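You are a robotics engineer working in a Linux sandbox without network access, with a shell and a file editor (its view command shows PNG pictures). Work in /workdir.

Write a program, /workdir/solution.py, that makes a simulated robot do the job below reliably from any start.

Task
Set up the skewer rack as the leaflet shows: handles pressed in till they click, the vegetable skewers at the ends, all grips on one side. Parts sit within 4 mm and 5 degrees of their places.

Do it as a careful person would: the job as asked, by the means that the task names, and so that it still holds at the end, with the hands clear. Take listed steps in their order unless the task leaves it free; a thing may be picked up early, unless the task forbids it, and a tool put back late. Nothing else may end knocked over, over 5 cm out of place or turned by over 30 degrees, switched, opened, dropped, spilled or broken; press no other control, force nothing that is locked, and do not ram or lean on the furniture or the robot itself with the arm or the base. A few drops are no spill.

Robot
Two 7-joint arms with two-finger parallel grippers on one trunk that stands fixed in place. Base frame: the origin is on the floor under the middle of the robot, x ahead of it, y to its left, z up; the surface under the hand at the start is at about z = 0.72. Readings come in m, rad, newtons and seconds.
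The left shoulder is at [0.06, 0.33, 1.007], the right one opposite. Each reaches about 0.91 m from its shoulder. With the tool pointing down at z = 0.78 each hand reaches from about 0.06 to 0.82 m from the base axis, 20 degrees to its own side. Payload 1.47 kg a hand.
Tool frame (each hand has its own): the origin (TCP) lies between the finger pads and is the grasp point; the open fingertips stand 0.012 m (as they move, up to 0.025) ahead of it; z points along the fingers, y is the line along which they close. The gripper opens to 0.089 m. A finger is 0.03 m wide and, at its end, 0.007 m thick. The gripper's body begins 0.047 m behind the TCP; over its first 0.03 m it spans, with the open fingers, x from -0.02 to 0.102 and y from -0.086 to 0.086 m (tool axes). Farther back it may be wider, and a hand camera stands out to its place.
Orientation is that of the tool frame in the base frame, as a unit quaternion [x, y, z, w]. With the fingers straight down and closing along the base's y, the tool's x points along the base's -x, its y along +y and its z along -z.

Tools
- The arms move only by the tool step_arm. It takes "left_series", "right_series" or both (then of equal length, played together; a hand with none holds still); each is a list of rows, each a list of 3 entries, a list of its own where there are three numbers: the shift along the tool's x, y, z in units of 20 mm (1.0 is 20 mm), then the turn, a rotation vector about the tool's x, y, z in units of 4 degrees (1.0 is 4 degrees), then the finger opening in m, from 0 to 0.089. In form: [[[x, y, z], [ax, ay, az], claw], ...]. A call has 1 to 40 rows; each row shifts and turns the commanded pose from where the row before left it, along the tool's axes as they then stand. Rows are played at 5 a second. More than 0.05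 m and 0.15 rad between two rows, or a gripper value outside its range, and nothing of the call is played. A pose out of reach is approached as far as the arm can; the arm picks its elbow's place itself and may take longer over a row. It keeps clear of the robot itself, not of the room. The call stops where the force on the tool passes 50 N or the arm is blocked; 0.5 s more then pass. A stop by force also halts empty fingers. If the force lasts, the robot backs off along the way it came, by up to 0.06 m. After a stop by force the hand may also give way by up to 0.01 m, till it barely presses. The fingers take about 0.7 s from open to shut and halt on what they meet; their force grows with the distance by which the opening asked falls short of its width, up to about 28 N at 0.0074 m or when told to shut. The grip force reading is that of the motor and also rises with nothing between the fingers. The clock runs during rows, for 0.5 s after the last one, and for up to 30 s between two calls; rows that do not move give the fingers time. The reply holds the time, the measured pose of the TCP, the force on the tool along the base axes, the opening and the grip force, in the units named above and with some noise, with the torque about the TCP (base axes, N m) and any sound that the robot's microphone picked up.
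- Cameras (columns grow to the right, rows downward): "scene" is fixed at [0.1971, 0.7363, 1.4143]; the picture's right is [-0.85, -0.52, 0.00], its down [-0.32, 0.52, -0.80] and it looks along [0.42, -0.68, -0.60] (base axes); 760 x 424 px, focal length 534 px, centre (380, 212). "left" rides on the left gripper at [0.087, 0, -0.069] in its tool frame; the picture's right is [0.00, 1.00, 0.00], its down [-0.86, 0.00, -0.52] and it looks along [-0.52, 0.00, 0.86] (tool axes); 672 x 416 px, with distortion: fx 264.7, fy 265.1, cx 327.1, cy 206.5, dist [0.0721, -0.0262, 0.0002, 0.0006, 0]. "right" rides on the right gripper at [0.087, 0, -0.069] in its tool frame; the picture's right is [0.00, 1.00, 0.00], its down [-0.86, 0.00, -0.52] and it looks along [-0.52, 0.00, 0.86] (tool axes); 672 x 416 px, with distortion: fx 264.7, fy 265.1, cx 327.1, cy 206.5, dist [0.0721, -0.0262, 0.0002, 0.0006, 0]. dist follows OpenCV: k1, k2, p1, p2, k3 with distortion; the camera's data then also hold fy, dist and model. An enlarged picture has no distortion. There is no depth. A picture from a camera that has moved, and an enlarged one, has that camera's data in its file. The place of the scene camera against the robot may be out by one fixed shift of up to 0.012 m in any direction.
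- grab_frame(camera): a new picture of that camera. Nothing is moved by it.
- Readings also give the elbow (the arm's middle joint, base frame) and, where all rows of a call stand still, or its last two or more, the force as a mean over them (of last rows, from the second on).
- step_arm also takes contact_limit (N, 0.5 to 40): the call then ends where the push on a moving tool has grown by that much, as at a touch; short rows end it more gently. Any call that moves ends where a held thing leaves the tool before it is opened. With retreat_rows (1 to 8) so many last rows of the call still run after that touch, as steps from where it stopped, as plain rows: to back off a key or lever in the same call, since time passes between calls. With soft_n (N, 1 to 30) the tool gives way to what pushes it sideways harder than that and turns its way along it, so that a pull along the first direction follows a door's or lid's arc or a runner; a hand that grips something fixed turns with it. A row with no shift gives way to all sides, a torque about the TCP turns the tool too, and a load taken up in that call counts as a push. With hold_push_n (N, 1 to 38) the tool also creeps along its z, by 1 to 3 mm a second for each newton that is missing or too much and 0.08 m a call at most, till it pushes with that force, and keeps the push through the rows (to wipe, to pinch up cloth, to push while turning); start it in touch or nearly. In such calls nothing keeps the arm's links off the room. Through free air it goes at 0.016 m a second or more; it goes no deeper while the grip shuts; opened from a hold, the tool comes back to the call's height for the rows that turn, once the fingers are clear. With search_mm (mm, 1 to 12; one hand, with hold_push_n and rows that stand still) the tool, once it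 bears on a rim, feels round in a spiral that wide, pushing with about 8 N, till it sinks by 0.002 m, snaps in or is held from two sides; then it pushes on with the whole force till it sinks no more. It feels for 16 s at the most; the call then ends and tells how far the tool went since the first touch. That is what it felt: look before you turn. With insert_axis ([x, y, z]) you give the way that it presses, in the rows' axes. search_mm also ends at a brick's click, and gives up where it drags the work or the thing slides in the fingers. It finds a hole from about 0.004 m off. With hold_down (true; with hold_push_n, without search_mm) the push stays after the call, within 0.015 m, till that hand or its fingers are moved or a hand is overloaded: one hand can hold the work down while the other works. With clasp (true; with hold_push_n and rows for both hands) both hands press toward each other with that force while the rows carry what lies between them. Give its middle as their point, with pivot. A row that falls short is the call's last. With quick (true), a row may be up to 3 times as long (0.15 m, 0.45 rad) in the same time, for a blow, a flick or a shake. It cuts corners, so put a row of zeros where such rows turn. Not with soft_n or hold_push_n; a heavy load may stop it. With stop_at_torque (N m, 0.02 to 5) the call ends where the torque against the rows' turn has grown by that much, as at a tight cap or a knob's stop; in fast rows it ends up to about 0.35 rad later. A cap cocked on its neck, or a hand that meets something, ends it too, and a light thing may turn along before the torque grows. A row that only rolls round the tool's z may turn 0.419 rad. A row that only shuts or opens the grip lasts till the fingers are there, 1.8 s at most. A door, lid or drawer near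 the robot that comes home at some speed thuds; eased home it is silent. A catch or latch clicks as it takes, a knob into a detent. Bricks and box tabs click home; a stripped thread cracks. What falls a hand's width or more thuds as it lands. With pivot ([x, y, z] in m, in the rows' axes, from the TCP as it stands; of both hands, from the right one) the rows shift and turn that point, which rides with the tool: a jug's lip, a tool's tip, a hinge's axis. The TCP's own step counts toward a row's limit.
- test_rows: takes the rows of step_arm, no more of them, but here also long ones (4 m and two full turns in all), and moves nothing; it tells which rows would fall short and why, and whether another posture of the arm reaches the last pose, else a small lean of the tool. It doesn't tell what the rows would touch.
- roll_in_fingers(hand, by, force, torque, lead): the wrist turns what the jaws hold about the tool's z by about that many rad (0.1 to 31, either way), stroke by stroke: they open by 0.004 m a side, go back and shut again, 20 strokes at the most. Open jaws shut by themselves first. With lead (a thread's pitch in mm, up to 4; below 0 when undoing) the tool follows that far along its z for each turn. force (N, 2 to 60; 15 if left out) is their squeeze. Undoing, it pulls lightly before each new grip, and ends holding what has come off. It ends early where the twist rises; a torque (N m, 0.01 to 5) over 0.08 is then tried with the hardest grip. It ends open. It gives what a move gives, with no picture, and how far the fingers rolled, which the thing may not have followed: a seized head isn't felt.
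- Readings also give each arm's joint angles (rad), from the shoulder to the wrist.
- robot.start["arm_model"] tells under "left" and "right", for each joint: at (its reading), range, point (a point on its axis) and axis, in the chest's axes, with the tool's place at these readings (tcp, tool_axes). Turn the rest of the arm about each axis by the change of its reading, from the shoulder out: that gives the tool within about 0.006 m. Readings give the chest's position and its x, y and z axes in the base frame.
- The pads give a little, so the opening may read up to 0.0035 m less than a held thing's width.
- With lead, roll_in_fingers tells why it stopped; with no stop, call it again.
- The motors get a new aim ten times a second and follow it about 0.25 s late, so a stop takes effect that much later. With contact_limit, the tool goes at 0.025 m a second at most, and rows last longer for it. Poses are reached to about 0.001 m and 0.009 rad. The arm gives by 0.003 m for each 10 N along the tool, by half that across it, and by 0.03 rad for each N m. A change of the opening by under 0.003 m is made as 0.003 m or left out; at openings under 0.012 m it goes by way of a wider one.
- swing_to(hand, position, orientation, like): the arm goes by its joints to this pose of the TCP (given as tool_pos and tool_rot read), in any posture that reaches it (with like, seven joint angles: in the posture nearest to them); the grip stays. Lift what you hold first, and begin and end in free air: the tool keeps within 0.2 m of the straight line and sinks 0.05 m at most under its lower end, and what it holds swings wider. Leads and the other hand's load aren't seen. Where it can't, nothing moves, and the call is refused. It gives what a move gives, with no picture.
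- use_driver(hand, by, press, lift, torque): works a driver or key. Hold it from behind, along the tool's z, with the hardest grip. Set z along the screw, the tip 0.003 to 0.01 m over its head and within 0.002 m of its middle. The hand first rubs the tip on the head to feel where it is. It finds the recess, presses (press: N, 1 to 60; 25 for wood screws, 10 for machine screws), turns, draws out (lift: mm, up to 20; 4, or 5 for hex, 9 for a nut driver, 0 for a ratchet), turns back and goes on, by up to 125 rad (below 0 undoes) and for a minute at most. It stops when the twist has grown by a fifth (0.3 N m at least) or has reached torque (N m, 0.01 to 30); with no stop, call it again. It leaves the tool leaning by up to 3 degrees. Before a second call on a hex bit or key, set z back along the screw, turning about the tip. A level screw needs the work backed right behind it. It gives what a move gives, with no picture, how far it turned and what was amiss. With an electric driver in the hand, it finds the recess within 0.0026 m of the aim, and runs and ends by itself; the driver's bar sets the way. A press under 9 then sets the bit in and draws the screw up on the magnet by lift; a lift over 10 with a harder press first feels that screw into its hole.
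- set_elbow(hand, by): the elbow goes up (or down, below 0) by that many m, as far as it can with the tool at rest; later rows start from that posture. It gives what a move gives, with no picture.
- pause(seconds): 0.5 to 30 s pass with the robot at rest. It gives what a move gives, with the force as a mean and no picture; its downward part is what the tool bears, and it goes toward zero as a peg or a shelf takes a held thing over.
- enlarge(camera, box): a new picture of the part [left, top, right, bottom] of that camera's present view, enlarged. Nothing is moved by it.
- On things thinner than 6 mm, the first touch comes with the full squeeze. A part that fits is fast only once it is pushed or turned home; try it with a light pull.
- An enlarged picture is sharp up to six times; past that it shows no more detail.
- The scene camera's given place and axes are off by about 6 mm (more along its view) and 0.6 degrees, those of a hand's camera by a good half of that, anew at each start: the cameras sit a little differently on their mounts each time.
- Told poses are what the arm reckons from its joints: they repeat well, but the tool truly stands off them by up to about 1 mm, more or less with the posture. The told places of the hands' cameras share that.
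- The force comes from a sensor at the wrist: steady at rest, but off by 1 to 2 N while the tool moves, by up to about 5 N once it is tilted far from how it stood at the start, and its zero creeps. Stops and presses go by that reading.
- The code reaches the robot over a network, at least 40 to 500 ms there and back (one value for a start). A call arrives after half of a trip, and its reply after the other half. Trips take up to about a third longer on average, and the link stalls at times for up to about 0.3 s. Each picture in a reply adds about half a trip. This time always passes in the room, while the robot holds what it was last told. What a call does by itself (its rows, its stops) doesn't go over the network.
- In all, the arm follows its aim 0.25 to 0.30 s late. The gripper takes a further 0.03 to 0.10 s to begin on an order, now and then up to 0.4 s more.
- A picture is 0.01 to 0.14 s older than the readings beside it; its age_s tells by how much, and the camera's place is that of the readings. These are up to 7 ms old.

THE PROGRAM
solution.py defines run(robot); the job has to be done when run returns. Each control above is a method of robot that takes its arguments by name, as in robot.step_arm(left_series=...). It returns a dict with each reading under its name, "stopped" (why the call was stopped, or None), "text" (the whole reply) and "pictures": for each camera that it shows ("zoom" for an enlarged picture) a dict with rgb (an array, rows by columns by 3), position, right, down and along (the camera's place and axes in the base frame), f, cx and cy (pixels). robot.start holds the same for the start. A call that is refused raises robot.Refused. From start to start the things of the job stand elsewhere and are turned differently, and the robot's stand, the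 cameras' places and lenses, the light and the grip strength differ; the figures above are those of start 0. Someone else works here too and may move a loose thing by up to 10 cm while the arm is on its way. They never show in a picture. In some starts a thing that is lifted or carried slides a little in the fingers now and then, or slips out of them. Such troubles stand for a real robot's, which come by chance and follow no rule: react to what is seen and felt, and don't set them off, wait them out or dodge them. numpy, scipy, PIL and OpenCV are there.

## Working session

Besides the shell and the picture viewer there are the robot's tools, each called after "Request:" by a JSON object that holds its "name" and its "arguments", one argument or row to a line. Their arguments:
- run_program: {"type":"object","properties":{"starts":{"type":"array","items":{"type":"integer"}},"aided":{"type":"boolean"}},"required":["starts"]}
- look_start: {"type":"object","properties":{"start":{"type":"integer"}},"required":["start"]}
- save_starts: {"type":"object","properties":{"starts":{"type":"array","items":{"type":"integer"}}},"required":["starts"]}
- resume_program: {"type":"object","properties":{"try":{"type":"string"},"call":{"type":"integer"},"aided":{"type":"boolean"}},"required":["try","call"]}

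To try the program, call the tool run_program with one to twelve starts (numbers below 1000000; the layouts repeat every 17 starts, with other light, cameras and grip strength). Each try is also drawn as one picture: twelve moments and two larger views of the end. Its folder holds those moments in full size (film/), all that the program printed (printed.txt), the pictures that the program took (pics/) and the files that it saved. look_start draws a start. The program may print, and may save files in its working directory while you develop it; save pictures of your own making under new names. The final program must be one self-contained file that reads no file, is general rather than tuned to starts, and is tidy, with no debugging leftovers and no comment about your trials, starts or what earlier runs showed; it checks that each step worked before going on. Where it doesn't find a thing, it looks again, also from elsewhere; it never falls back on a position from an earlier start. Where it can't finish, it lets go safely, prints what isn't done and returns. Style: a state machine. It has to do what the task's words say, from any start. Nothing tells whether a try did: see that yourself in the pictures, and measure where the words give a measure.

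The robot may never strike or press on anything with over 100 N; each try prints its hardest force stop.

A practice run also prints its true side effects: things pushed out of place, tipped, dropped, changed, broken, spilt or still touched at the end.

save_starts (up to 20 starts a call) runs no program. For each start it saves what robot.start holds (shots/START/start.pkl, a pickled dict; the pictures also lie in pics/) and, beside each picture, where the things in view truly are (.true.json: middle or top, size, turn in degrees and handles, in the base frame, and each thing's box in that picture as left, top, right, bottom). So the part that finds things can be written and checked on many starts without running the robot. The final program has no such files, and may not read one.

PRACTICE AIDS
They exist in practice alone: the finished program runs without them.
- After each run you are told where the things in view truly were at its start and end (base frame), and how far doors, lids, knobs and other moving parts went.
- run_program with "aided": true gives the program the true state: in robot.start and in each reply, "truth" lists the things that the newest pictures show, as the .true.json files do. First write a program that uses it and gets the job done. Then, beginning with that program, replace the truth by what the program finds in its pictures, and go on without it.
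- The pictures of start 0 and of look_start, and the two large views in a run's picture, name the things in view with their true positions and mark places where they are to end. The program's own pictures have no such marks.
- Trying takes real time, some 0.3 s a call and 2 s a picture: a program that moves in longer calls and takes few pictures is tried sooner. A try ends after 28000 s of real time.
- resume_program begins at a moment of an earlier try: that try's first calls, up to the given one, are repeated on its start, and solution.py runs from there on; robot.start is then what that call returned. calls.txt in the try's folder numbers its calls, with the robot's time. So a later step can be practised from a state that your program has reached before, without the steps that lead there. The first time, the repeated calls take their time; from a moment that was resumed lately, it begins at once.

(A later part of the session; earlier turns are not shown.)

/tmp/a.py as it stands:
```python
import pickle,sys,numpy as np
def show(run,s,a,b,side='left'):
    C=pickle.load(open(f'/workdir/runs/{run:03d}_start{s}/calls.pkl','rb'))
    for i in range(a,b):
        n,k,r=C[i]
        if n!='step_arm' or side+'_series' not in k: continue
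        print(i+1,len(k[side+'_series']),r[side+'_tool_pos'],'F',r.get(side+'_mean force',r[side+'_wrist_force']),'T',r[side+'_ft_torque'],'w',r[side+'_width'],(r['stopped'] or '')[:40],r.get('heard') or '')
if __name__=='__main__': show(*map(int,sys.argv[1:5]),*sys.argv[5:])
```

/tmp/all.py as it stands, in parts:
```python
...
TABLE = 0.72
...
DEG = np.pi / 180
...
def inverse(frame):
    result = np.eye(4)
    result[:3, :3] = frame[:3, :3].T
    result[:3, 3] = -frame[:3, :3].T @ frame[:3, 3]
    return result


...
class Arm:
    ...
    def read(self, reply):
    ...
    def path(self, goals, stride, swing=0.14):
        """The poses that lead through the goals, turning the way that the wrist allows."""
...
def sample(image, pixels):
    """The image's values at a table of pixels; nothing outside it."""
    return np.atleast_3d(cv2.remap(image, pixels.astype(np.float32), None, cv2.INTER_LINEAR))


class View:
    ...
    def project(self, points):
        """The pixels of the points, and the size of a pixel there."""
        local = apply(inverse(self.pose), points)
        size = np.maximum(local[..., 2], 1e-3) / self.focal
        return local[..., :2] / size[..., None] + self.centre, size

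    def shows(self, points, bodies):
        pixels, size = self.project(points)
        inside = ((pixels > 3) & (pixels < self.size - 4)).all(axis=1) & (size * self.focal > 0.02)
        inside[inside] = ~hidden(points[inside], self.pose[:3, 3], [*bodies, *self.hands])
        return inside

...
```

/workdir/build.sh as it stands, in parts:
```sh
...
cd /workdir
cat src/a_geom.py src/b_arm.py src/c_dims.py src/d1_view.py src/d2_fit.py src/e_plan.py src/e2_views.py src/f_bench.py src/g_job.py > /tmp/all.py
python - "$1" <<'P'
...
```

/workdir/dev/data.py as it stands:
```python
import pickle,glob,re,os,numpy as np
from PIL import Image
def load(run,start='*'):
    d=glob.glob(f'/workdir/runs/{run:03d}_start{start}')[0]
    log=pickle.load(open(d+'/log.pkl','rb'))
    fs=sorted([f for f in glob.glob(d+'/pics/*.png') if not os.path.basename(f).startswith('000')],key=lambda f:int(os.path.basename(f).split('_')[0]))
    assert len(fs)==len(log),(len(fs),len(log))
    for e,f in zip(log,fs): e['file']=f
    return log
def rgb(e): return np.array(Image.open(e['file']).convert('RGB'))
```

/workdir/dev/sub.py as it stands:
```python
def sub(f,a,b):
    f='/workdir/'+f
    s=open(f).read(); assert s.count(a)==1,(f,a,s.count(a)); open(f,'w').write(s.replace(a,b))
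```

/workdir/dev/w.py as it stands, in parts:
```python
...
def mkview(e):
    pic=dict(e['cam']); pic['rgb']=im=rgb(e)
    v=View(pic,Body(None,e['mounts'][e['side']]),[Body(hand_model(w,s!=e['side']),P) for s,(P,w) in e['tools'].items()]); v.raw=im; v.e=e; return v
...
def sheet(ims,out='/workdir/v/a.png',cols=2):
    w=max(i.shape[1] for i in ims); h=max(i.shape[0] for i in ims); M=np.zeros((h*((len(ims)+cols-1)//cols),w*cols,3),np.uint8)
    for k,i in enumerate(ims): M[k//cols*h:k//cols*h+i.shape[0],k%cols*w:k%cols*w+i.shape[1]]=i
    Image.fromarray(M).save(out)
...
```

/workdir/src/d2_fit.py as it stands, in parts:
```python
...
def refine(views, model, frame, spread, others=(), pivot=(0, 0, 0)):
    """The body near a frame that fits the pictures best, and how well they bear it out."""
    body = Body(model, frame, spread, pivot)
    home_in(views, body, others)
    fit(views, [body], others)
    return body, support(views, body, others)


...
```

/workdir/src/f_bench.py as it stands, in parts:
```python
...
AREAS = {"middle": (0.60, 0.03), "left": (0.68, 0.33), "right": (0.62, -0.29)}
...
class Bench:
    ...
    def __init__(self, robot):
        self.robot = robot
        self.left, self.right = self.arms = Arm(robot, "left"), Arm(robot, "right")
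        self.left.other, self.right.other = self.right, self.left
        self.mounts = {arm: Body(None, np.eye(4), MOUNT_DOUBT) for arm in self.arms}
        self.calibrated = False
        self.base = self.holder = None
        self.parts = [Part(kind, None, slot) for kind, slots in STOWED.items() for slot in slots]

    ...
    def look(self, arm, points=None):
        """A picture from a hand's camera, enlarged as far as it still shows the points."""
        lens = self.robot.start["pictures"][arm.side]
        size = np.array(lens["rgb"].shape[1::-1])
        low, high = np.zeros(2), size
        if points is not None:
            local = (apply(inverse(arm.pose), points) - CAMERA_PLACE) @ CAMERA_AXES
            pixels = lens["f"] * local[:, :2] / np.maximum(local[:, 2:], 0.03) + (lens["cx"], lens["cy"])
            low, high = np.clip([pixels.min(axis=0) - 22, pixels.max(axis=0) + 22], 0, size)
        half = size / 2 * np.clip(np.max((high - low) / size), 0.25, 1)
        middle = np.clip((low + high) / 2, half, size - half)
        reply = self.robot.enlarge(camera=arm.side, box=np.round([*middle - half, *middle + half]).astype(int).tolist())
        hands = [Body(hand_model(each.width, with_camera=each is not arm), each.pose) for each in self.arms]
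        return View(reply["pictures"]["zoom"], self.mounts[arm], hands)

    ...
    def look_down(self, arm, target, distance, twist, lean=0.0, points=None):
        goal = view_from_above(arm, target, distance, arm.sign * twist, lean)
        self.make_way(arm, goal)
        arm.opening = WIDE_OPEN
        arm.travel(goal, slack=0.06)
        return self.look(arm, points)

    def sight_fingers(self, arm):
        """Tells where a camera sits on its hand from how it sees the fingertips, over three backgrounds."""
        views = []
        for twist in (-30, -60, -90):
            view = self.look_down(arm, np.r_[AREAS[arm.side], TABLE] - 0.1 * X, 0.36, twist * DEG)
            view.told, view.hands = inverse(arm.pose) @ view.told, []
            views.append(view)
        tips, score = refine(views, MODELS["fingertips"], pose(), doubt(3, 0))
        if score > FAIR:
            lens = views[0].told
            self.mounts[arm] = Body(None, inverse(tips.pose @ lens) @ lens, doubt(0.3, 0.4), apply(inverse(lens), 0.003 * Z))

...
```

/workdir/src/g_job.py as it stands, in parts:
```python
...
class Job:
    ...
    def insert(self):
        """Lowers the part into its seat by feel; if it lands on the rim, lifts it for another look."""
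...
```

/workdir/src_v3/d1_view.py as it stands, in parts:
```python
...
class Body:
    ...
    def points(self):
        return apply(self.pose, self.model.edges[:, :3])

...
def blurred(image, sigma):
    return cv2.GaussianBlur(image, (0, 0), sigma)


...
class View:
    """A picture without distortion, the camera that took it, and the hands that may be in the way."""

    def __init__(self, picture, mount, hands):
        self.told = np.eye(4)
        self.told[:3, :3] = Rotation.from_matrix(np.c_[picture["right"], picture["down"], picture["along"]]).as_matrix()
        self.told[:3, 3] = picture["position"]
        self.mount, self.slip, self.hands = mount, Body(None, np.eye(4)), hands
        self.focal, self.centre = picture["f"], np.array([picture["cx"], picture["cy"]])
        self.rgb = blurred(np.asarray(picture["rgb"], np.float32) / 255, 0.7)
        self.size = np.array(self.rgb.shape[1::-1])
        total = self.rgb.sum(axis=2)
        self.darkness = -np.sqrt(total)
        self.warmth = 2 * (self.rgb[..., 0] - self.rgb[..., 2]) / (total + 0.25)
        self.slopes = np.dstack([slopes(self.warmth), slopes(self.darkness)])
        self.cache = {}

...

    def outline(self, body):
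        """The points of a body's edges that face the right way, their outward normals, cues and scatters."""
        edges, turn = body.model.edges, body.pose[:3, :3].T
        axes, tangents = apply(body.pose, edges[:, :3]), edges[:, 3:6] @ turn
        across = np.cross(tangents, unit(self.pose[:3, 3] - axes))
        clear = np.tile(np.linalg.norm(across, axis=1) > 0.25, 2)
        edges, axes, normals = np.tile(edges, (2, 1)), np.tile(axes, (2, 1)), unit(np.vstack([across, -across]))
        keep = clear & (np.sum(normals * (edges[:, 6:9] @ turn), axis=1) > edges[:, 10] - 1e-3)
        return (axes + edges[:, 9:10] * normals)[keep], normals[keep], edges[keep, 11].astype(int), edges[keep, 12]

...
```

```bash
cd /workdir && cat > dev/g3.py <<'E'
import sys; sys.path.insert(0,'/workdir/dev')
from w import *
np.set_printoptions(precision=3)
G=np.array([(x,y,TABLE) for x in np.linspace(0.4,0.8,30) for y in np.linspace(-0.3,0.3,40)])
def tint(views,grid,n):
    c=np.vstack([sample(v.rgb,v.project(G[v.shows(G,[])])[0][None])[0] if grid else v.rgb[::8,::8].reshape(-1,3) for v in views])+0.01; c=c/c.mean(axis=1,keepdims=True)
    for _ in range(n):
        d=abs(c-np.median(c,axis=0)).sum(axis=1); c=c[d<=np.percentile(d,60)]
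    return np.median(c,axis=0)
R=collections.defaultdict(list)
for run in (16,20):
  for d in glob.glob(f'/workdir/runs/{run:03d}_start*'):
    s=int(d.split('start')[1]); L=load(run,s)
    for side in('left','right'):
        V=[mkview(e) for e in L if e['tag']=='calibrate' and e['side']==side]; W=[mkview(e) for e in L if e['tag']=='survey' and e['side']==side][:3]
        if not V: continue
        ref=tint(W,0,4); R[side].append(np.r_[ref,(tint(V,1,0)/ref)[::2],(tint(V,1,3)/ref)[::2]])
for k,v in R.items(): print(k); print(np.percentile(v,[0,10,50,90,100],axis=0))
E
python dev/g3.py
```

```text
left
[[0.957 0.93  0.777 0.989 0.966 0.976 0.999]
 [0.966 0.983 0.959 0.993 0.971 0.979 1.001]
 [0.988 1.012 1.    1.006 0.994 0.99  1.009]
 [1.023 1.022 1.029 1.031 1.007 0.999 1.019]
 [1.293 1.026 1.031 1.035 1.009 1.002 1.022]]
right
[[0.949 0.996 0.936 0.999 0.903 0.996 0.937]
 [0.951 0.997 0.959 1.003 0.937 0.997 0.944]
 [0.973 1.011 1.016 1.015 0.988 1.    0.999]
 [1.029 1.024 1.04  1.056 0.995 1.053 1.001]
 [1.049 1.027 1.04  1.087 0.999 1.059 1.001]]
```

```bash
cd /workdir && cat > /tmp/ed.py <<'E'
import sys; sys.path.insert(0,'/workdir/dev')
from sub import sub
sub('src/d1_view.py','def __init__(self, picture, mount, hands):','def __init__(self, picture, tint, mount, hands):')
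sub('src/d1_view.py','''        self.rgb = blurred(np.asarray(picture["rgb"], np.float32) / 255, 0.7)
''','''        self.rgb = blurred(np.minimum(picture["rgb"] / (255 * tint), 1 / tint.max()).astype(np.float32), 0.7)
''')
sub('src/d1_view.py','''    def outline(self, body):''','''    def colours(self, points):
        """The picture's colours at those of the points that it shows."""
        return sample(self.rgb, self.project(points[self.shows(points, [])])[0][None])[0]

    def outline(self, body):''')
sub('src/f_bench.py','''        self.calibrated = False
''','''        self.tints = {arm: np.ones(3) for arm in self.arms}    # how each camera shows grey
        self.calibrated = False
''')
sub('src/f_bench.py','View(reply["pictures"]["zoom"], self.mounts[arm], hands)','View(reply["pictures"]["zoom"], self.tints[arm], self.mounts[arm], hands)')
s=open('/workdir/src/f_bench.py').read()
a=s.index('    def sight_fingers('); b=s.index('        tips, score = refine(')
s=s[:a]+'''    def adjust_camera(self, arm):
        """Takes a camera's tint from the grey table, and its place on the hand from how it sees the fingertips."""
        views = [self.look_down(arm, np.r_[AREAS[arm.side], TABLE] - 0.1 * X, 0.36, twist * DEG) for twist in (-30, -60, -90)]
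        table = np.array(list(itertools.product(np.arange(0.35, 0.8, 0.01), np.arange(-0.2, 0.2, 0.01), [TABLE])))
        colours = np.vstack([view.colours(table) for view in views]) + 0.01
        self.tints[arm] = np.median(colours / colours.mean(axis=1, keepdims=True), axis=0)
        for view in views:
            view.told, view.hands = inverse(arm.pose) @ view.told, []
'''+s[b:]
open('/workdir/src/f_bench.py','w').write(s)
E
python /tmp/ed.py; grep -n "sight_fingers" src/*.py dev/wrap.py | cut -c1-120
```

```text
src/g_job.py:111:            self.bench.sight_fingers(arm)
dev/wrap.py:66:    fingers0=Bench.sight_fingers
dev/wrap.py:69:    Bench.sight_fingers=fingers
```

```bash
cd /workdir && grep -B7 -A2 "has left the fingers" runs/020_start71/out.txt | head -12 | sed 's/  */ /g' | cut -c1-420; python - <<'E'
import sys; sys.path.insert(0,'/workdir/dev'); sys.path.insert(0,'/tmp')
from w import *
from a import show
L=load(20,71); i=[i for i,e in enumerate(L) if e['tag']=='drop'][0]; c=L[i-1]['call']; show(20,71,c,c+11,'right'); show(20,71,c,c+11,'left')
j=[j for j,e in enumerate(L) if e['tag']=='seek'][4]; k=[k for k,e in enumerate(L) if e['tag']=='align' and k>j][0]
sheet([rgb(L[x]) for x in (i,i+5,j,k)],cols=2)
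E
```

```text
 #93 measure 0.64 moved [-0.5 -0.8 -0.1 -5.8 0.1 0.3] err [-2.2 -1.9 -0.4] yaw -0.2 tilt 5.8/0 | base err [-2.4 2.1 0. ] yaw -0.5 
approach t=482 call 315 vegetable
 #95 track vegetable [0.71] err [ 0.8 -3.1 -0.2] yaw -0.3 tilt 0.1/0
 #96 track vegetable [0.74] err [ 0.3 -3.4 -0.1] yaw -0.5 tilt 0.1/0
 right hold pitch/roll [ 0. -0.] err [ 0.6 -3.3 -0. ] yaw -0.5 tilt 0.0/0
 grasp t=487 call 319 
 width 0.0112
carry: the vegetable skewer has left the fingers
recover t=506 call 326 
 DROP vegetable from [0.591, -0.37, 0.737] tool [0.472, -0.027, 0.857] [([0.665, -0.002, 0.778], -23.0, 0), ([0.545, -0.067, 0.781], 31.0, 122)]
320 2 [0.5932, -0.3706, 0.7849] F [-0.1, -0.4, 0.6] T [0.07, -0.01, 0.0] w 0.0287  
321 8 [0.5918, -0.3707, 0.7526] F [-0.4, -0.4, 0.6] T [0.08, -0.07, 0.0] w 0.0287  
322 1 [0.5919, -0.3707, 0.7525] F [-0.33, -0.37, 0.61] T [0.1, -0.08, 0.0] w 0.0112  
323 5 [0.5921, -0.3703, 0.783] F [-0.3, 0.0, -0.2] T [0.02, 0.0, -0.01] w 0.0112  
326 19 [0.4716, -0.0274, 0.8568] F [0.6, -1.3, 2.3] T [-0.11, -0.38, 0.0] w 0.0238  
325 37 [0.4432, 0.1522, 0.9375] F [-0.3, 0.0, -0.5] T [-0.04, -0.05, 0.03] w 0.0888  
```

View /workdir/v/a.png

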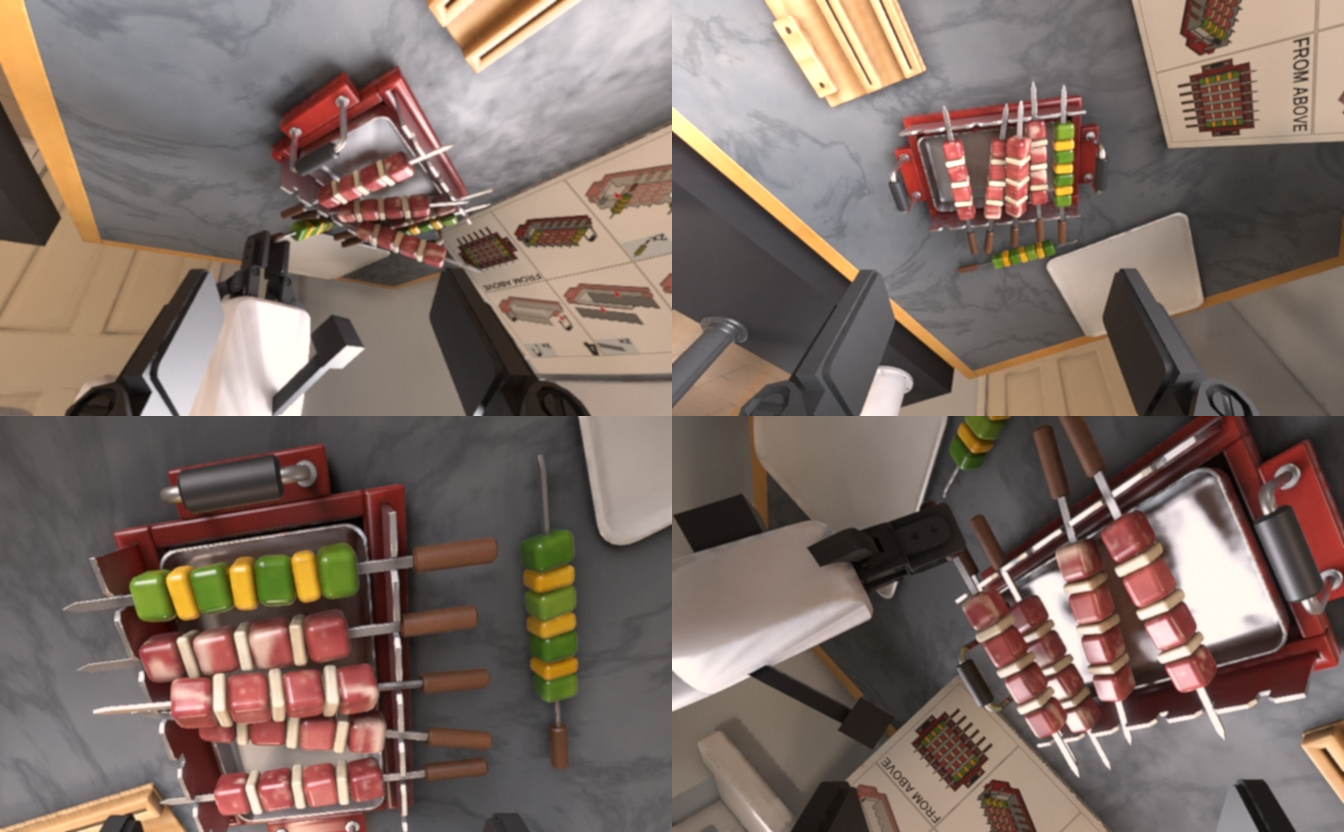

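```bash
cd /workdir; ls; wc -l src/*; cat build.sh; cat src/a_geom.py src/b_arm.py src/c_dims.py
```

```text
build.sh
dev
mont.py
pics
runs
shots
solution.py
src
src_v1
src_v2
src_v3
start0
summ.py
v
   90 src/a_geom.py
  185 src/b_arm.py
  255 src/c_dims.py
  215 src/d1_view.py
  119 src/d2_fit.py
   44 src/e2_views.py
  123 src/e_plan.py
  255 src/f_bench.py
  481 src/g_job.py
 1767 total
#!/bin/sh
cd /workdir
cat src/a_geom.py src/b_arm.py src/c_dims.py src/d1_view.py src/d2_fit.py src/e_plan.py src/e2_views.py src/f_bench.py src/g_job.py > /tmp/all.py
python - "$1" <<'P'
import re,sys
s=open('/tmp/all.py').read()
s=re.sub(r'\n+(# -{20})',r'\n\n\n\1',s)
if sys.argv[1]=='dev': s+=open('dev/wrap.py').read()
open('solution.py','w').write(s); compile(s,'solution.py','exec'); print(s.count('\n'),'lines')
P
"""Sets up the skewer rack: drip pan, rails, handles, lamb skewers, vegetable skewers.

The hand cameras find every thing by fitting a model of its edges and colours to their pictures.
One hand carries a part while the other watches from the side. Lengths are in metres, angles in
radians, and a pose is a 4 x 4 matrix.
"""
import collections
import functools
import itertools
from dataclasses import dataclass, replace

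import cv2
import numpy as np
from scipy.spatial.transform import Rotation

TABLE = 0.72
UP = np.array([0.0, 0.0, 1.0])
DEG = np.pi / 180


class Setback(Exception):
    """A step did not work out."""


# ---------------------------------------------------------------------------------------- poses

def pose(x=0.0, y=0.0, z=0.0, yaw=0.0, pitch=0.0, roll=0.0):
    result = np.eye(4)
    result[:3, :3] = Rotation.from_euler("ZYX", [yaw, pitch, roll]).as_matrix()
    result[:3, 3] = x, y, z
    return result


def step(vector):
    """The pose of a shift and a rotation vector, or the poses of a table of them."""
    result = np.tile(np.eye(4), vector.shape[:-1] + (1, 1))
    result[..., :3, :3] = Rotation.from_rotvec(vector[..., 3:]).as_matrix()
    result[..., :3, 3] = vector[..., :3]
    return result


def between(start, end):
    """The shift and rotation vector that lead from one pose to another, in the first one's axes."""
    relative = inverse(start) @ end
    return np.r_[relative[:3, 3], Rotation.from_matrix(relative[:3, :3]).as_rotvec()]


def inverse(frame):
    result = np.eye(4)
    result[:3, :3] = frame[:3, :3].T
    result[:3, 3] = -frame[:3, :3].T @ frame[:3, 3]
    return result


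def apply(frame, points):
    return np.asarray(points, float) @ frame[:3, :3].T + frame[:3, 3]


def shifted(frame, offset):
    result = frame.copy()
    result[:3, 3] += offset
    return result


def raised(frame, height):
    return shifted(frame, height * UP)


def heading(frame):
    return np.arctan2(frame[1, 0], frame[0, 0])


def footprint(frame):
    """The level pose on the table right under a pose."""
    return pose(frame[0, 3], frame[1, 3], TABLE, heading(frame))


def unit(vectors):
    return vectors / np.maximum(np.linalg.norm(vectors, axis=-1, keepdims=True), 1e-12)


def near_angle(angle, centre=0.0):
    """The same angle, within half a turn of the centre."""
    return (angle - centre + np.pi) % (2 * np.pi) - np.pi + centre


def length(vector):
    return float(np.linalg.norm(vector))


# ----------------------------------------------------------------------------------------- arms

POINTING_DOWN = np.diag([-1.0, 1.0, -1.0])
WIDE_OPEN = 0.089
FINGERTIP = 0.025        # ahead of the TCP
PAD_HALF_WIDTH = 0.015
WRIST_BEHIND = 0.2467    # the wrist lies this far behind the TCP ...
WRIST_ASIDE = 0.076      # ... and this far toward the shoulder
UPPER_ARM, FOREARM = 0.2975, 0.351
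FULL_STRETCH = 0.638     # from shoulder to wrist
LEAST_BEND = 0.3         # a straighter wrist may flip over and jam
WRIST_TURN = 148 * DEG   # either way from the middle of its range
CLEAR_HEIGHT = TABLE + 0.108
HAND_OUTLINE = np.array([[0, 0.03, 0.025], [0, -0.03, 0.025], [0.11, 0, -0.05], [0.11, 0, -0.11], [0, 0.08, -0.06],
                         [0, -0.08, -0.06], [-0.05, 0, -0.12], [-0.05, 0, -0.25], [0.05, 0, -0.25]])


def lean_and_yaw(frame):
    """Splits a tool's orientation into a lean from the vertical and a turn about it."""
    axis = np.cross(-UP, frame[:3, 2])
    lean = unit(axis) * np.arctan2(length(axis), -frame[2, 2])
    return lean, heading(Rotation.from_rotvec(-lean).as_matrix() @ frame[:3, :3] @ POINTING_DOWN)


def tool_pose(position, lean, yaw):
    result = step(np.r_[position, lean]) @ pose(yaw=yaw)
    result[:3, :3] = result[:3, :3] @ POINTING_DOWN
    return result


class Arm:
    """One arm: its latest readings, what it can reach, and its moves."""

    def __init__(self, robot, side):
        self.robot, self.side = robot, side
        self.sign = 1 if side == "left" else -1
        self.shoulder = np.array([0.06, 0.33 * self.sign, 1.007])
        self.read(robot.start)
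        self.opening = min(self.width, WIDE_OPEN)
        self.clicked = False
        self.cargo = []      # points around what it holds, in the tool's frame
        self.other = None

    def read(self, reply):
        self.pose = np.eye(4)
        self.pose[:3, :3] = Rotation.from_quat(reply[f"{self.side}_tool_rot"]).as_matrix()
        self.pose[:3, 3] = reply[f"{self.side}_tool_pos"]
        self.width = reply[f"{self.side}_width"]
        self.force = np.array(reply.get(f"{self.side}_mean force", reply[f"{self.side}_wrist_force"]))
        bend, self.wrist_angle = reply[f"{self.side}_joint angles"][5:]
        self.flipped = bend < 0

    def bearing(self, frame):
        """The direction from the shoulder to the wrist, seen from above."""
        span = frame[:3, 3] - WRIST_BEHIND * frame[:3, 2] - self.shoulder
        return np.arctan2(span[1], span[0])

    def span(self, frame):
        """The vector from the shoulder to the wrist."""
        axis = frame[:3, 2]
        span = frame[:3, 3] - WRIST_BEHIND * axis - self.shoulder
        return span - WRIST_ASIDE * unit(span - axis * (span @ axis))

    def stretch(self, frame):
        return length(self.span(frame))

    def bend(self, frame):
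        """How far the tool points down from the line of the forearm, with the elbow up."""
        stretch, ahead, axis = self.stretch(frame), unit(self.span(frame)), frame[:3, 2]
        slope = np.arccos(min(1.0, (stretch ** 2 + FOREARM ** 2 - UPPER_ARM ** 2) / (2 * stretch * FOREARM)))
        return np.arctan2(axis @ unit(ahead * ahead[2] - UP), axis @ ahead) - slope

    def twist(self, frame):
        """How far the last joint stands from the middle of its range."""
        return near_angle(lean_and_yaw(frame)[1] - self.bearing(frame) - np.pi)

    def strain(self, frame):
        """Nothing for a comfortable pose, 1 at a limit of the arm and endless beyond."""
        stretch = self.stretch(frame)
        if not 0.22 < stretch < FULL_STRETCH:
            return np.inf
        margins = np.array([(FULL_STRETCH - stretch) / 0.04, (WRIST_TURN - abs(self.twist(frame))) / 0.6,
                            (self.bend(frame) - LEAST_BEND) / 0.35])
        return np.sum(np.maximum(1 - margins, 0) ** 2) if margins.min() > 0 else np.inf

    def path(self, goals, stride, swing=0.14):
        """The poses that lead through the goals, turning the way that the wrist allows."""
        poses = [self.pose]
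        lean, yaw = lean_and_yaw(self.pose)
        yaw = near_angle(yaw, self.bearing(self.pose) + np.pi + self.sign * self.wrist_angle)
        for goal in goals:
            goal_lean, goal_yaw = lean_and_yaw(goal)
            slight = abs(near_angle(goal_yaw - yaw)) < 20 * DEG
            goal_yaw = near_angle(goal_yaw, yaw if slight else self.bearing(goal) + np.pi)
            start = np.r_[poses[-1][:3, 3], lean, yaw]
            change = np.r_[goal[:3, 3], goal_lean, goal_yaw] - start
            count = int(np.ceil(max(length(change[:3]) / stride, (length(change[3:6]) + abs(change[6])) / swing, 1)))
            shares = np.r_[0.4, np.ones(count - 1), 0.6] if count > 2 else np.ones(count)
            for done in np.cumsum(shares) / shares.sum():
                point = start + change * done
                poses.append(tool_pose(point[:3], point[3:6], point[6]))
            lean, yaw = goal_lean, goal_yaw
        return poses

    def rows(self, goals, stride, swing=0.14):
        moves = [between(*pair) for pair in itertools.pairwise(self.path(goals, stride, swing))]
        return [[(move[:3] / 0.02).tolist(), (move[3:] / (4 * DEG)).tolist(), self.opening] for move in moves]

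    def route(self, goal):
        """The goals that take the hand and its cargo over everything on the table."""
        outline = np.vstack([HAND_OUTLINE, *self.cargo])
        droop = max(frame[2, 3] - apply(frame, outline)[:, 2].min() for frame in self.path([goal], 0.2, 0.3))
        height = CLEAR_HEIGHT + droop
        above = [raised(frame, height - frame[2, 3]) for frame in (self.pose, goal) if frame[2, 3] < height - 0.004]
        return above + [goal]

    def still(self, count):
        return [[[0.0] * 3, [0.0] * 3, self.opening]] * count

    def play(self, rows, **options):
        """Plays the rows and returns why they were stopped, or None."""
        for first in range(0, len(rows), 40):
            reply = self.robot.step_arm(**{f"{self.side}_series": rows[first:first + 40]}, **options)
            self.read(reply)
            self.other.read(reply)
            self.clicked |= any(word in str(reply.get("heard", "")) for word in ("snap", "click"))
            if reply["stopped"]:
                return reply["stopped"]
        return None

    def can_go(self, *goals):
        """Asks the robot whether the arm gets through the goals."""
        rows = self.rows(goals, stride=0.25, swing=0.6)
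        try:
            return "every row is in reach" in self.robot.test_rows(**{f"{self.side}_series": rows[:40]})["text"]
        except self.robot.Refused:
            return False

    def go(self, *goals, stride=0.04, slack=0.012):
        """Moves through free air and comes to rest."""
        for remaining in (goals, goals[-1:]):
            stopped = self.play(self.rows(remaining, stride) + self.still(1))
            if stopped:
                raise Setback(f"the {self.side} arm stopped: {stopped}")
            if length(self.pose[:3, 3] - goals[-1][:3, 3]) < slack:
                return
        raise Setback(f"the {self.side} arm fell short of {goals[-1][:3, 3].round(3)}")

    def travel(self, goal, **options):
        self.go(*self.route(goal), **options)

    def rise(self, height):
        """Backs out along the fingers and goes up, drawing in as far as the reach needs."""
        clear, goal = self.pose @ pose(z=-0.035), raised(self.pose, height)
        while self.stretch(goal) > FULL_STRETCH - 0.01:
            goal = shifted(goal, 0.005 * unit((self.shoulder - goal[:3, 3]) * (1, 1, 0)))
        self.go(clear, goal, slack=0.04)

    def swing(self, goal):
        """Goes up and then, by its joints, to a pose, in a posture like the one that it started in."""
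        self.play(self.rows([raised(self.pose, max(0.0, CLEAR_HEIGHT + 0.1 - self.pose[2, 3]))], 0.04))
        self.read(self.robot.swing_to(hand=self.side, position=goal[:3, 3].tolist(),
                                      orientation=Rotation.from_matrix(goal[:3, :3]).as_quat().tolist(),
                                      like=[float(angle) for angle in self.robot.start[f"{self.side}_joint angles"]]))

    def settle(self, goal, points):
        """Trims the pose till the points, which ride with the tool, are right above where they should be."""
        for _ in range(3):
            if np.linalg.norm((apply(self.pose, points) - apply(goal, points))[:, :2], axis=1).max() < 0.0007:
                return
            self.go(self.pose @ step(0.7 * between(self.pose, goal)))

    def feel(self, goal, limit=3.0, stride=0.005):
        """Moves slowly and tells whether something was touched on the way."""
        return self.play(self.rows([goal], stride), contact_limit=limit) is not None

    def nudge(self, offset, stride=0.004):
        """Shifts the arm's aim, whatever is in the way, and waits for a steady reading of the force."""
        stopped = self.play(self.rows([shifted(self.pose, offset)], stride) + self.still(2))
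        if stopped:
            raise Setback(f"the {self.side} arm stopped: {stopped}")

    def grip(self, opening):
        self.opening = opening
        self.play(self.still(1))
# ---------------------------------------------------------------------------------------- parts
# The frame of a part lies in the middle of its foot, with x along it. That of a skewer lies in
# the middle of its grip, with x toward the tip.

BASE = (0.116, 0.082, 0.022)      # half length, half width, height
EAR = (0.140, 0.042)              # half length over the ears, half width of an ear
RECESS = (0.104, 0.060, 0.008)    # half length, half width, height of its floor
SLOT_Y = 0.071
HOLE = (0.128, 0.030)
PAN = (0.102, 0.058, 0.026)
RAIL = (0.108, 0.0015, 0.060)
NOTCHES = (-0.085, -0.051, -0.017, 0.017, 0.051, 0.085)
HANDLE_GRIP_HEIGHT = 0.068        # above the tips of the pins
FOOD = (0.049, 0.160)             # from the middle of a skewer's grip
SKEWER_TIP = 0.202

# What tells an edge (any contrast, warmer inside, darker inside) or a surface in a picture.
CONTRAST, WARMER, DARKER, RED, WOOD, GREENS, BROWN, BLACK, GREY = range(9)
COLOURS = {RED: ((-14, 16), (0.22, 2), (0.12, 2)),     # hue, saturation, brightness
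           WOOD: ((25, 64), (0.2, 2), (0.25, 2)),
           GREENS: ((60, 115), (0.35, 2), (0.12, 2)),
           BROWN: ((15, 32), (0.27, 2), (0.1, 0.78)),
           BLACK: ((-360, 360), (-1, 0.22), (-1, 0.45)),
           GREY: ((-360, 360), (-1, 0.2), (0.25, 2))}
X, Y, Z = np.eye(3)
CORNER, MARKING, ROUND = np.cos(45 * DEG), 0.0, -1.0


class Model:
    """What a thing looks like: points on its edges, coloured points, and boxes that hide things.

    An edge is a thin rod. It shows where its outline faces within a spread of its outward direction.
    """

    def __init__(self, period=np.pi):
        self.period = period               # of its looks, as it turns on the table
        self.edges = np.zeros((0, 13))     # point, tangent, outward, radius, spread, cue, scatter
        self.patches = np.zeros((0, 4))    # point, cue
        self.boxes = np.zeros((0, 2, 3))

    def edge(self, start, end, cue, outward=Z, spread=CORNER, radius=0.0, scatter=0.0003, spacing=0.005):
        start, end = np.array(start, float), np.array(end, float)
        count = max(1, round(length(end - start) / spacing))
        points = start + np.outer((np.arange(count) + 0.5) / count, end - start)
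        common = np.r_[unit(end - start), unit(np.array(outward, float)), radius, spread, cue, scatter]
        self.edges = np.vstack([self.edges, np.c_[points, np.tile(common, (count, 1))]])

    def rod(self, start, end, radius, cue, **options):
        self.edge(start, end, cue, spread=ROUND, radius=radius, **options)

    def ring(self, centre, axis, size, cue, facing, count=12, **options):
        """A circle; facing tells whether it is the upper (1) or lower (-1) rim of a disc, or flat (0)."""
        first = unit(np.cross(axis, (0.1, 1.0, 0.2)))
        for angle in np.arange(count) * 2 * np.pi / count:
            radial = np.cos(angle) * first + np.sin(angle) * np.cross(axis, first)
            point, half = centre + size * radial, 1e-4 * np.cross(axis, radial)
            self.edge(point - half, point + half, cue, radial + facing * axis, CORNER if facing else MARKING, **options)

    def prism(self, corners, low, high, cue, radius=0.0, **options):
        """An upright solid over a counter-clockwise polygon, with edges rounded by the radius."""
        corners = np.c_[corners, np.zeros(len(corners))]
        sides = unit(np.roll(corners, -1, 0) - corners)
        normals = np.cross(sides, Z)
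        for index, (start, end) in enumerate(zip(corners, np.roll(corners, -1, 0))):
            inset, trim = radius * normals[index], radius * sides[index]
            for level, facing in ((low + radius, -1), (high - radius, 1)):
                self.edge(start - inset + trim + level * Z, end - inset - trim + level * Z, cue,
                          normals[index] + facing * Z, radius=radius, **options)
            if np.cross(sides[index - 1], sides[index])[2] > 0.9:
                outward = normals[index - 1] + normals[index]
                self.edge(start - radius * outward + (low + radius) * Z, start - radius * outward + (high - radius) * Z,
                          cue, outward, radius=radius, **options)

    def box(self, low, high):
        self.boxes = np.concatenate([self.boxes, np.sort([low, high], axis=0)[None]])

    def paint(self, xs, ys, zs, cue):
        self.patches = np.vstack([self.patches, [(*point, cue) for point in itertools.product(xs, ys, zs)]])

    def include(self, other, frame):
        """Adds another model, shifted and turned by right angles."""
        turn, edges = frame[:3, :3].T, other.edges
        self.edges = np.vstack([self.edges, np.c_[apply(frame, edges[:, :3]), edges[:, 3:6] @ turn, edges[:, 6:9] @ turn, edges[:, 9:]]])
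        self.patches = np.vstack([self.patches, np.c_[apply(frame, other.patches[:, :3]), other.patches[:, 3]]])
        self.boxes = np.concatenate([self.boxes, np.sort(apply(frame, other.boxes), axis=1)])
        return self

    def corners(self):
        """The corners of a box around the thing."""
        low = (self.edges[:, :3] - self.edges[:, 9:10]).min(axis=0)
        high = (self.edges[:, :3] + self.edges[:, 9:10]).max(axis=0)
        return np.array(list(itertools.product(*zip(low, high))))

    def middle(self):
        return self.corners.mean(axis=0)

    def filling(self, margin=0.0):
        """Points on the edges and all through the boxes, grown by the margin."""
        return np.vstack([self.edges[:, :3]] + [
            list(itertools.product(*(np.linspace(low, high, int((high - low) / 0.01) + 2) for low, high in box.T)))
            for box in self.boxes + np.array([[-margin], [margin]])])


def rectangle(x, y, half_length, half_width):
    return np.array([(1, -1), (1, 1), (-1, 1), (-1, -1)]) * (half_length, half_width) + (x, y)


def base_model():
    model, (body, width, top) = Model(), BASE
    half = np.array([(body, -width), (body, -EAR[1]), (EAR[0], -EAR[1]), EAR, (body, EAR[1]), (body, width)])
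    model.prism(np.vstack([half, -half]), 0, top, WARMER, radius=0.0015, spacing=0.007)
    model.box((-body, -width, 0), (body, width, RECESS[2]))
    for side in (-1, 1):
        model.box((-body, side * RECESS[1], 0), (body, side * width, top))
        model.box((side * RECESS[0], -width, 0), (side * body, width, top))
        model.box((side * body, -EAR[1], 0), (side * EAR[0], EAR[1], top))
        model.paint(np.linspace(-0.1, 0.1, 12), [side * 0.078], [top], RED)
        model.paint([side * 0.11, side * 0.134], np.linspace(-0.02, 0.02, 3), [top], RED)
        for other in (-1, 1):
            model.ring(np.array([side * HOLE[0], other * HOLE[1], top - 0.0008]), Z, 0.0033, DARKER, 0, count=8)
    model.paint(np.linspace(-0.08, 0.08, 5), np.linspace(-0.04, 0.04, 3), [RECESS[2]], RED)
    return model


def holder_model():
    model = Model(period=2 * np.pi)
    model.prism(rectangle(0, 0, 0.116, 0.070), 0, 0.006, CONTRAST, radius=0.001, spacing=0.008)
    model.box((-0.116, -0.070, 0), (0.116, 0.070, 0.006))
    blocks = [(0, y, 0.116, 0.011) for y in (0.002, 0.057)] + [(x, -0.056, 0.042, 0.012) for x in (-0.06, 0.06)]
    for x, y, half_length, half_width in blocks:
        model.prism(rectangle(x, y, half_length, half_width), 0, 0.020, CONTRAST, radius=0.001, spacing=0.01)
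        model.box((x - half_length, y - half_width, 0), (x + half_length, y + half_width, 0.020))
        model.paint(x + np.linspace(-0.9, 0.9, 6) * half_length, y + np.array([-0.007, 0.007]), [0.020], WOOD)
    model.paint(np.linspace(-0.105, 0.105, 6), (-0.026, 0.03), [0.006], WOOD)
    for y, side in itertools.product((0.002, 0.057), (-1, 1)):
        start, end = ((x, y + side * 0.002, 0.020) for x in (-RAIL[0], RAIL[0]))
        model.edge(start, end, DARKER, side * Y, MARKING, spacing=0.008)
    return model


def pan_model():
    model, (long, wide, top), bend, wall = Model(), PAN, 0.010, 0.0007
    for angle in np.arange(4) * np.pi / 2:
        outward, along = np.round(pose(yaw=angle)[:3, :2].T)
        reach, half = abs(outward @ PAN), abs(along @ PAN) - bend
        middle = (reach - wall) * outward + (top - wall) * Z
        model.rod(middle - half * along, middle + half * along, wall, CONTRAST, scatter=0.0006, spacing=0.008)
        foot = (reach - 0.005) * outward + 0.005 * Z
        model.edge(foot - half * along, foot + half * along, CONTRAST, outward - Z, radius=0.005,
                   scatter=0.001, spacing=0.016)
        floor = (reach - 0.007) * outward + 0.003 * Z
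        model.edge(floor - half * along, floor + half * along, CONTRAST, outward, MARKING, scatter=0.002, spacing=0.016)
        model.box(reach * outward - half * along, (reach - 0.002) * outward + half * along + top * Z)
        centre = middle + half * along - (bend - wall) * outward
        arc = [centre + (bend - wall) * (np.cos(turn) * outward + np.sin(turn) * along) for turn in np.linspace(0, np.pi / 2, 4)]
        for start, end in itertools.pairwise(arc):
            model.rod(start, end, wall, CONTRAST, scatter=0.0008)
    model.box((-long, -wide, 0), (long, wide, 0.003))
    model.paint(np.linspace(-0.08, 0.08, 5), np.linspace(-0.04, 0.04, 3), [0.003], GREY)
    return model


def rail_model():
    model, (long, half, top) = Model(), RAIL
    notch = [(0.007, 0), (0.0034, -0.0036), (0.0034, -0.011), (-0.0034, -0.011), (-0.0034, -0.0036), (-0.007, 0)]
    outline = [(-long, 0), (long, 0), (long, top)]
    outline += [(x + dx, top + dz) for x in NOTCHES[::-1] for dx, dz in notch] + [(-long, top)]
    outline = np.array([(x, 0, z) for x, z in outline])
    for start, end in zip(outline, np.roll(outline, -1, 0)):
        outward = np.cross(Y, unit(end - start))
        for face in (-half * Y, half * Y):
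            if outward[2] > 0.5:
                model.edge(start + face, end + face, CONTRAST, face, MARKING, spacing=0.007)
            else:
                model.edge(start + face, end + face, CONTRAST, outward + unit(face), spacing=0.004 + 0.016 * abs(outward[2]))
    model.box((-long, -half, 0), (long, half, top - 0.011))
    return model


def handle_model():
    model, top, bend = Model(), HANDLE_GRIP_HEIGHT, 0.008
    model.rod((-0.019, 0, top), (0.019, 0, top), 0.008, DARKER, spacing=0.004)
    model.box((-0.021, -0.0065, top - 0.0065), (0.021, 0.0065, top + 0.0065))
    model.paint(np.linspace(-0.017, 0.017, 6), [0], [top + 0.007], BLACK)
    for side in (-1, 1):
        foot = side * HOLE[1] * X
        model.ring(np.array([side * 0.018, 0, top]), side * X, 0.005, DARKER, 1, radius=0.003, scatter=0.0005)
        model.rod(foot + 0.002 * Z, foot + 0.012 * Z, 0.003, CONTRAST, spacing=0.004)
        model.rod(foot + 0.017 * Z, foot + (top - bend) * Z, 0.003, CONTRAST, spacing=0.004)
        model.ring(foot + 0.013 * Z, Z, 0.006, CONTRAST, -1)
        model.ring(foot + 0.0155 * Z, Z, 0.006, CONTRAST, 1)
        model.box(foot + (-0.0028, -0.0028, 0), foot + (0.0028, 0.0028, top - bend))
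        model.box(foot + (-0.0052, -0.0052, 0.0125), foot + (0.0052, 0.0052, 0.016))
        arc = [foot + (side * bend * (np.cos(turn) - 1), 0, top + bend * (np.sin(turn) - 1)) for turn in np.linspace(0, np.pi / 3, 3)]
        for start, end in itertools.pairwise(arc):
            model.rod(start, end, 0.003, CONTRAST, scatter=0.0006)
    return model


def skewer_model(colour, pitch, slice_width):
    model = Model(period=2 * np.pi)
    model.rod(-0.018 * X, 0.018 * X, 0.006, WARMER, spacing=0.004)
    model.box((-0.020, -0.005, -0.005), (0.020, 0.005, 0.005))
    model.paint(np.linspace(-0.016, 0.016, 9), [0], [0.005], BROWN)
    for side in (-1, 1):
        model.ring(side * 0.018 * X, side * X, 0.004, WARMER, 1, radius=0.002)
        for start, end in ((0.023, FOOD[0] - 0.003), (FOOD[1] + 0.004, SKEWER_TIP - 0.010)):
            model.edge((start, side * 0.0025, 0), (end, side * 0.0025, 0), CONTRAST, side * Y, MARKING, scatter=0.0006)
    food = Model()
    food.prism(rectangle(np.mean(FOOD), 0, np.ptp(FOOD) / 2, 0.011), -0.011, 0.011, WARMER, radius=0.004, scatter=0.0015)
    model.include(food, pose())
    model.box((FOOD[0], -0.010, -0.010), (FOOD[1], 0.010, 0.010))
    model.paint(np.mean(FOOD) + pitch * np.arange(-1.5, 2), (-0.005, 0, 0.005), [0.010], colour)
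    for index, side, (face, along) in itertools.product((-1, 0, 1), (-1, 1), ((Y, Z), (-Y, Z), (Z, Y), (-Z, Y))):
        middle = (np.mean(FOOD) + index * pitch + side * slice_width / 2) * X + 0.0097 * face
        model.edge(middle - 0.007 * along, middle + 0.007 * along, CONTRAST, X, MARKING, scatter=0.001, spacing=0.007)
    return model


def hand_model(width, with_camera):
    """Only the boxes of a gripper, for what it hides."""
    model, tip = Model(), FINGERTIP + 0.001 - 1.55 * width ** 2
    for side in (-1, 1):
        model.box((-0.017, side * (width / 2 - 0.001), tip - 0.042), (0.017, side * (width / 2 + 0.010), tip))
        model.box((-0.019, side * width / 2, -0.06), (0.019, side * (width / 2 + 0.019), tip - 0.028))
        model.box((-0.020, -side * 0.002, -0.10), (0.020, side * (width / 2 + 0.042), -0.042))
    if with_camera:
        model.box((-0.040, -0.052, -0.32), (0.040, 0.052, -0.06))
        model.box((0.070, -0.021, -0.108), (0.120, 0.021, -0.057))
        model.box((0.030, -0.009, -0.18), (0.110, 0.009, -0.09))
    return model


def fingertips_model():
    """The tips of the wide open fingers, as their own hand's camera sees them."""
    model, inner, outer = Model(), WIDE_OPEN / 2, WIDE_OPEN / 2 + 0.0079
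    for side in (-1, 1):
        for start, end, outward in (((0.015, inner + 0.002, 0.0105), (0.015, outer - 0.001, 0.0105), X + Z),
                                    ((0.015, outer, 0.0085), (0.015, outer, -0.0055), X + Y),
                                    ((0.011, inner, 0.0102), (-0.011, inner, 0.0102), Z - Y),
                                    ((-0.014, inner, 0.007), (-0.014, inner, -0.017), -X - Y)):
            start, end, outward = np.array([start, end, outward]) * (1, side, 1)
            model.edge(start, end, CONTRAST, outward, spacing=length(end - start) / 7)
    return model


MODELS = {"base": base_model(), "holder": holder_model(), "pan": pan_model(), "rail": rail_model(),
          "handle": handle_model(), "lamb": skewer_model(RED, 0.030, 0.0075),
          "vegetable": skewer_model(GREENS, 0.031, 0.012), "fingertips": fingertips_model()}
STOWED = {"rail": [pose(0, y, 0.006) for y in (0.002, 0.057)],       # where the holder keeps its parts
          "handle": [pose(x, -0.056, 0.007) for x in (-0.06, 0.06)]}
```

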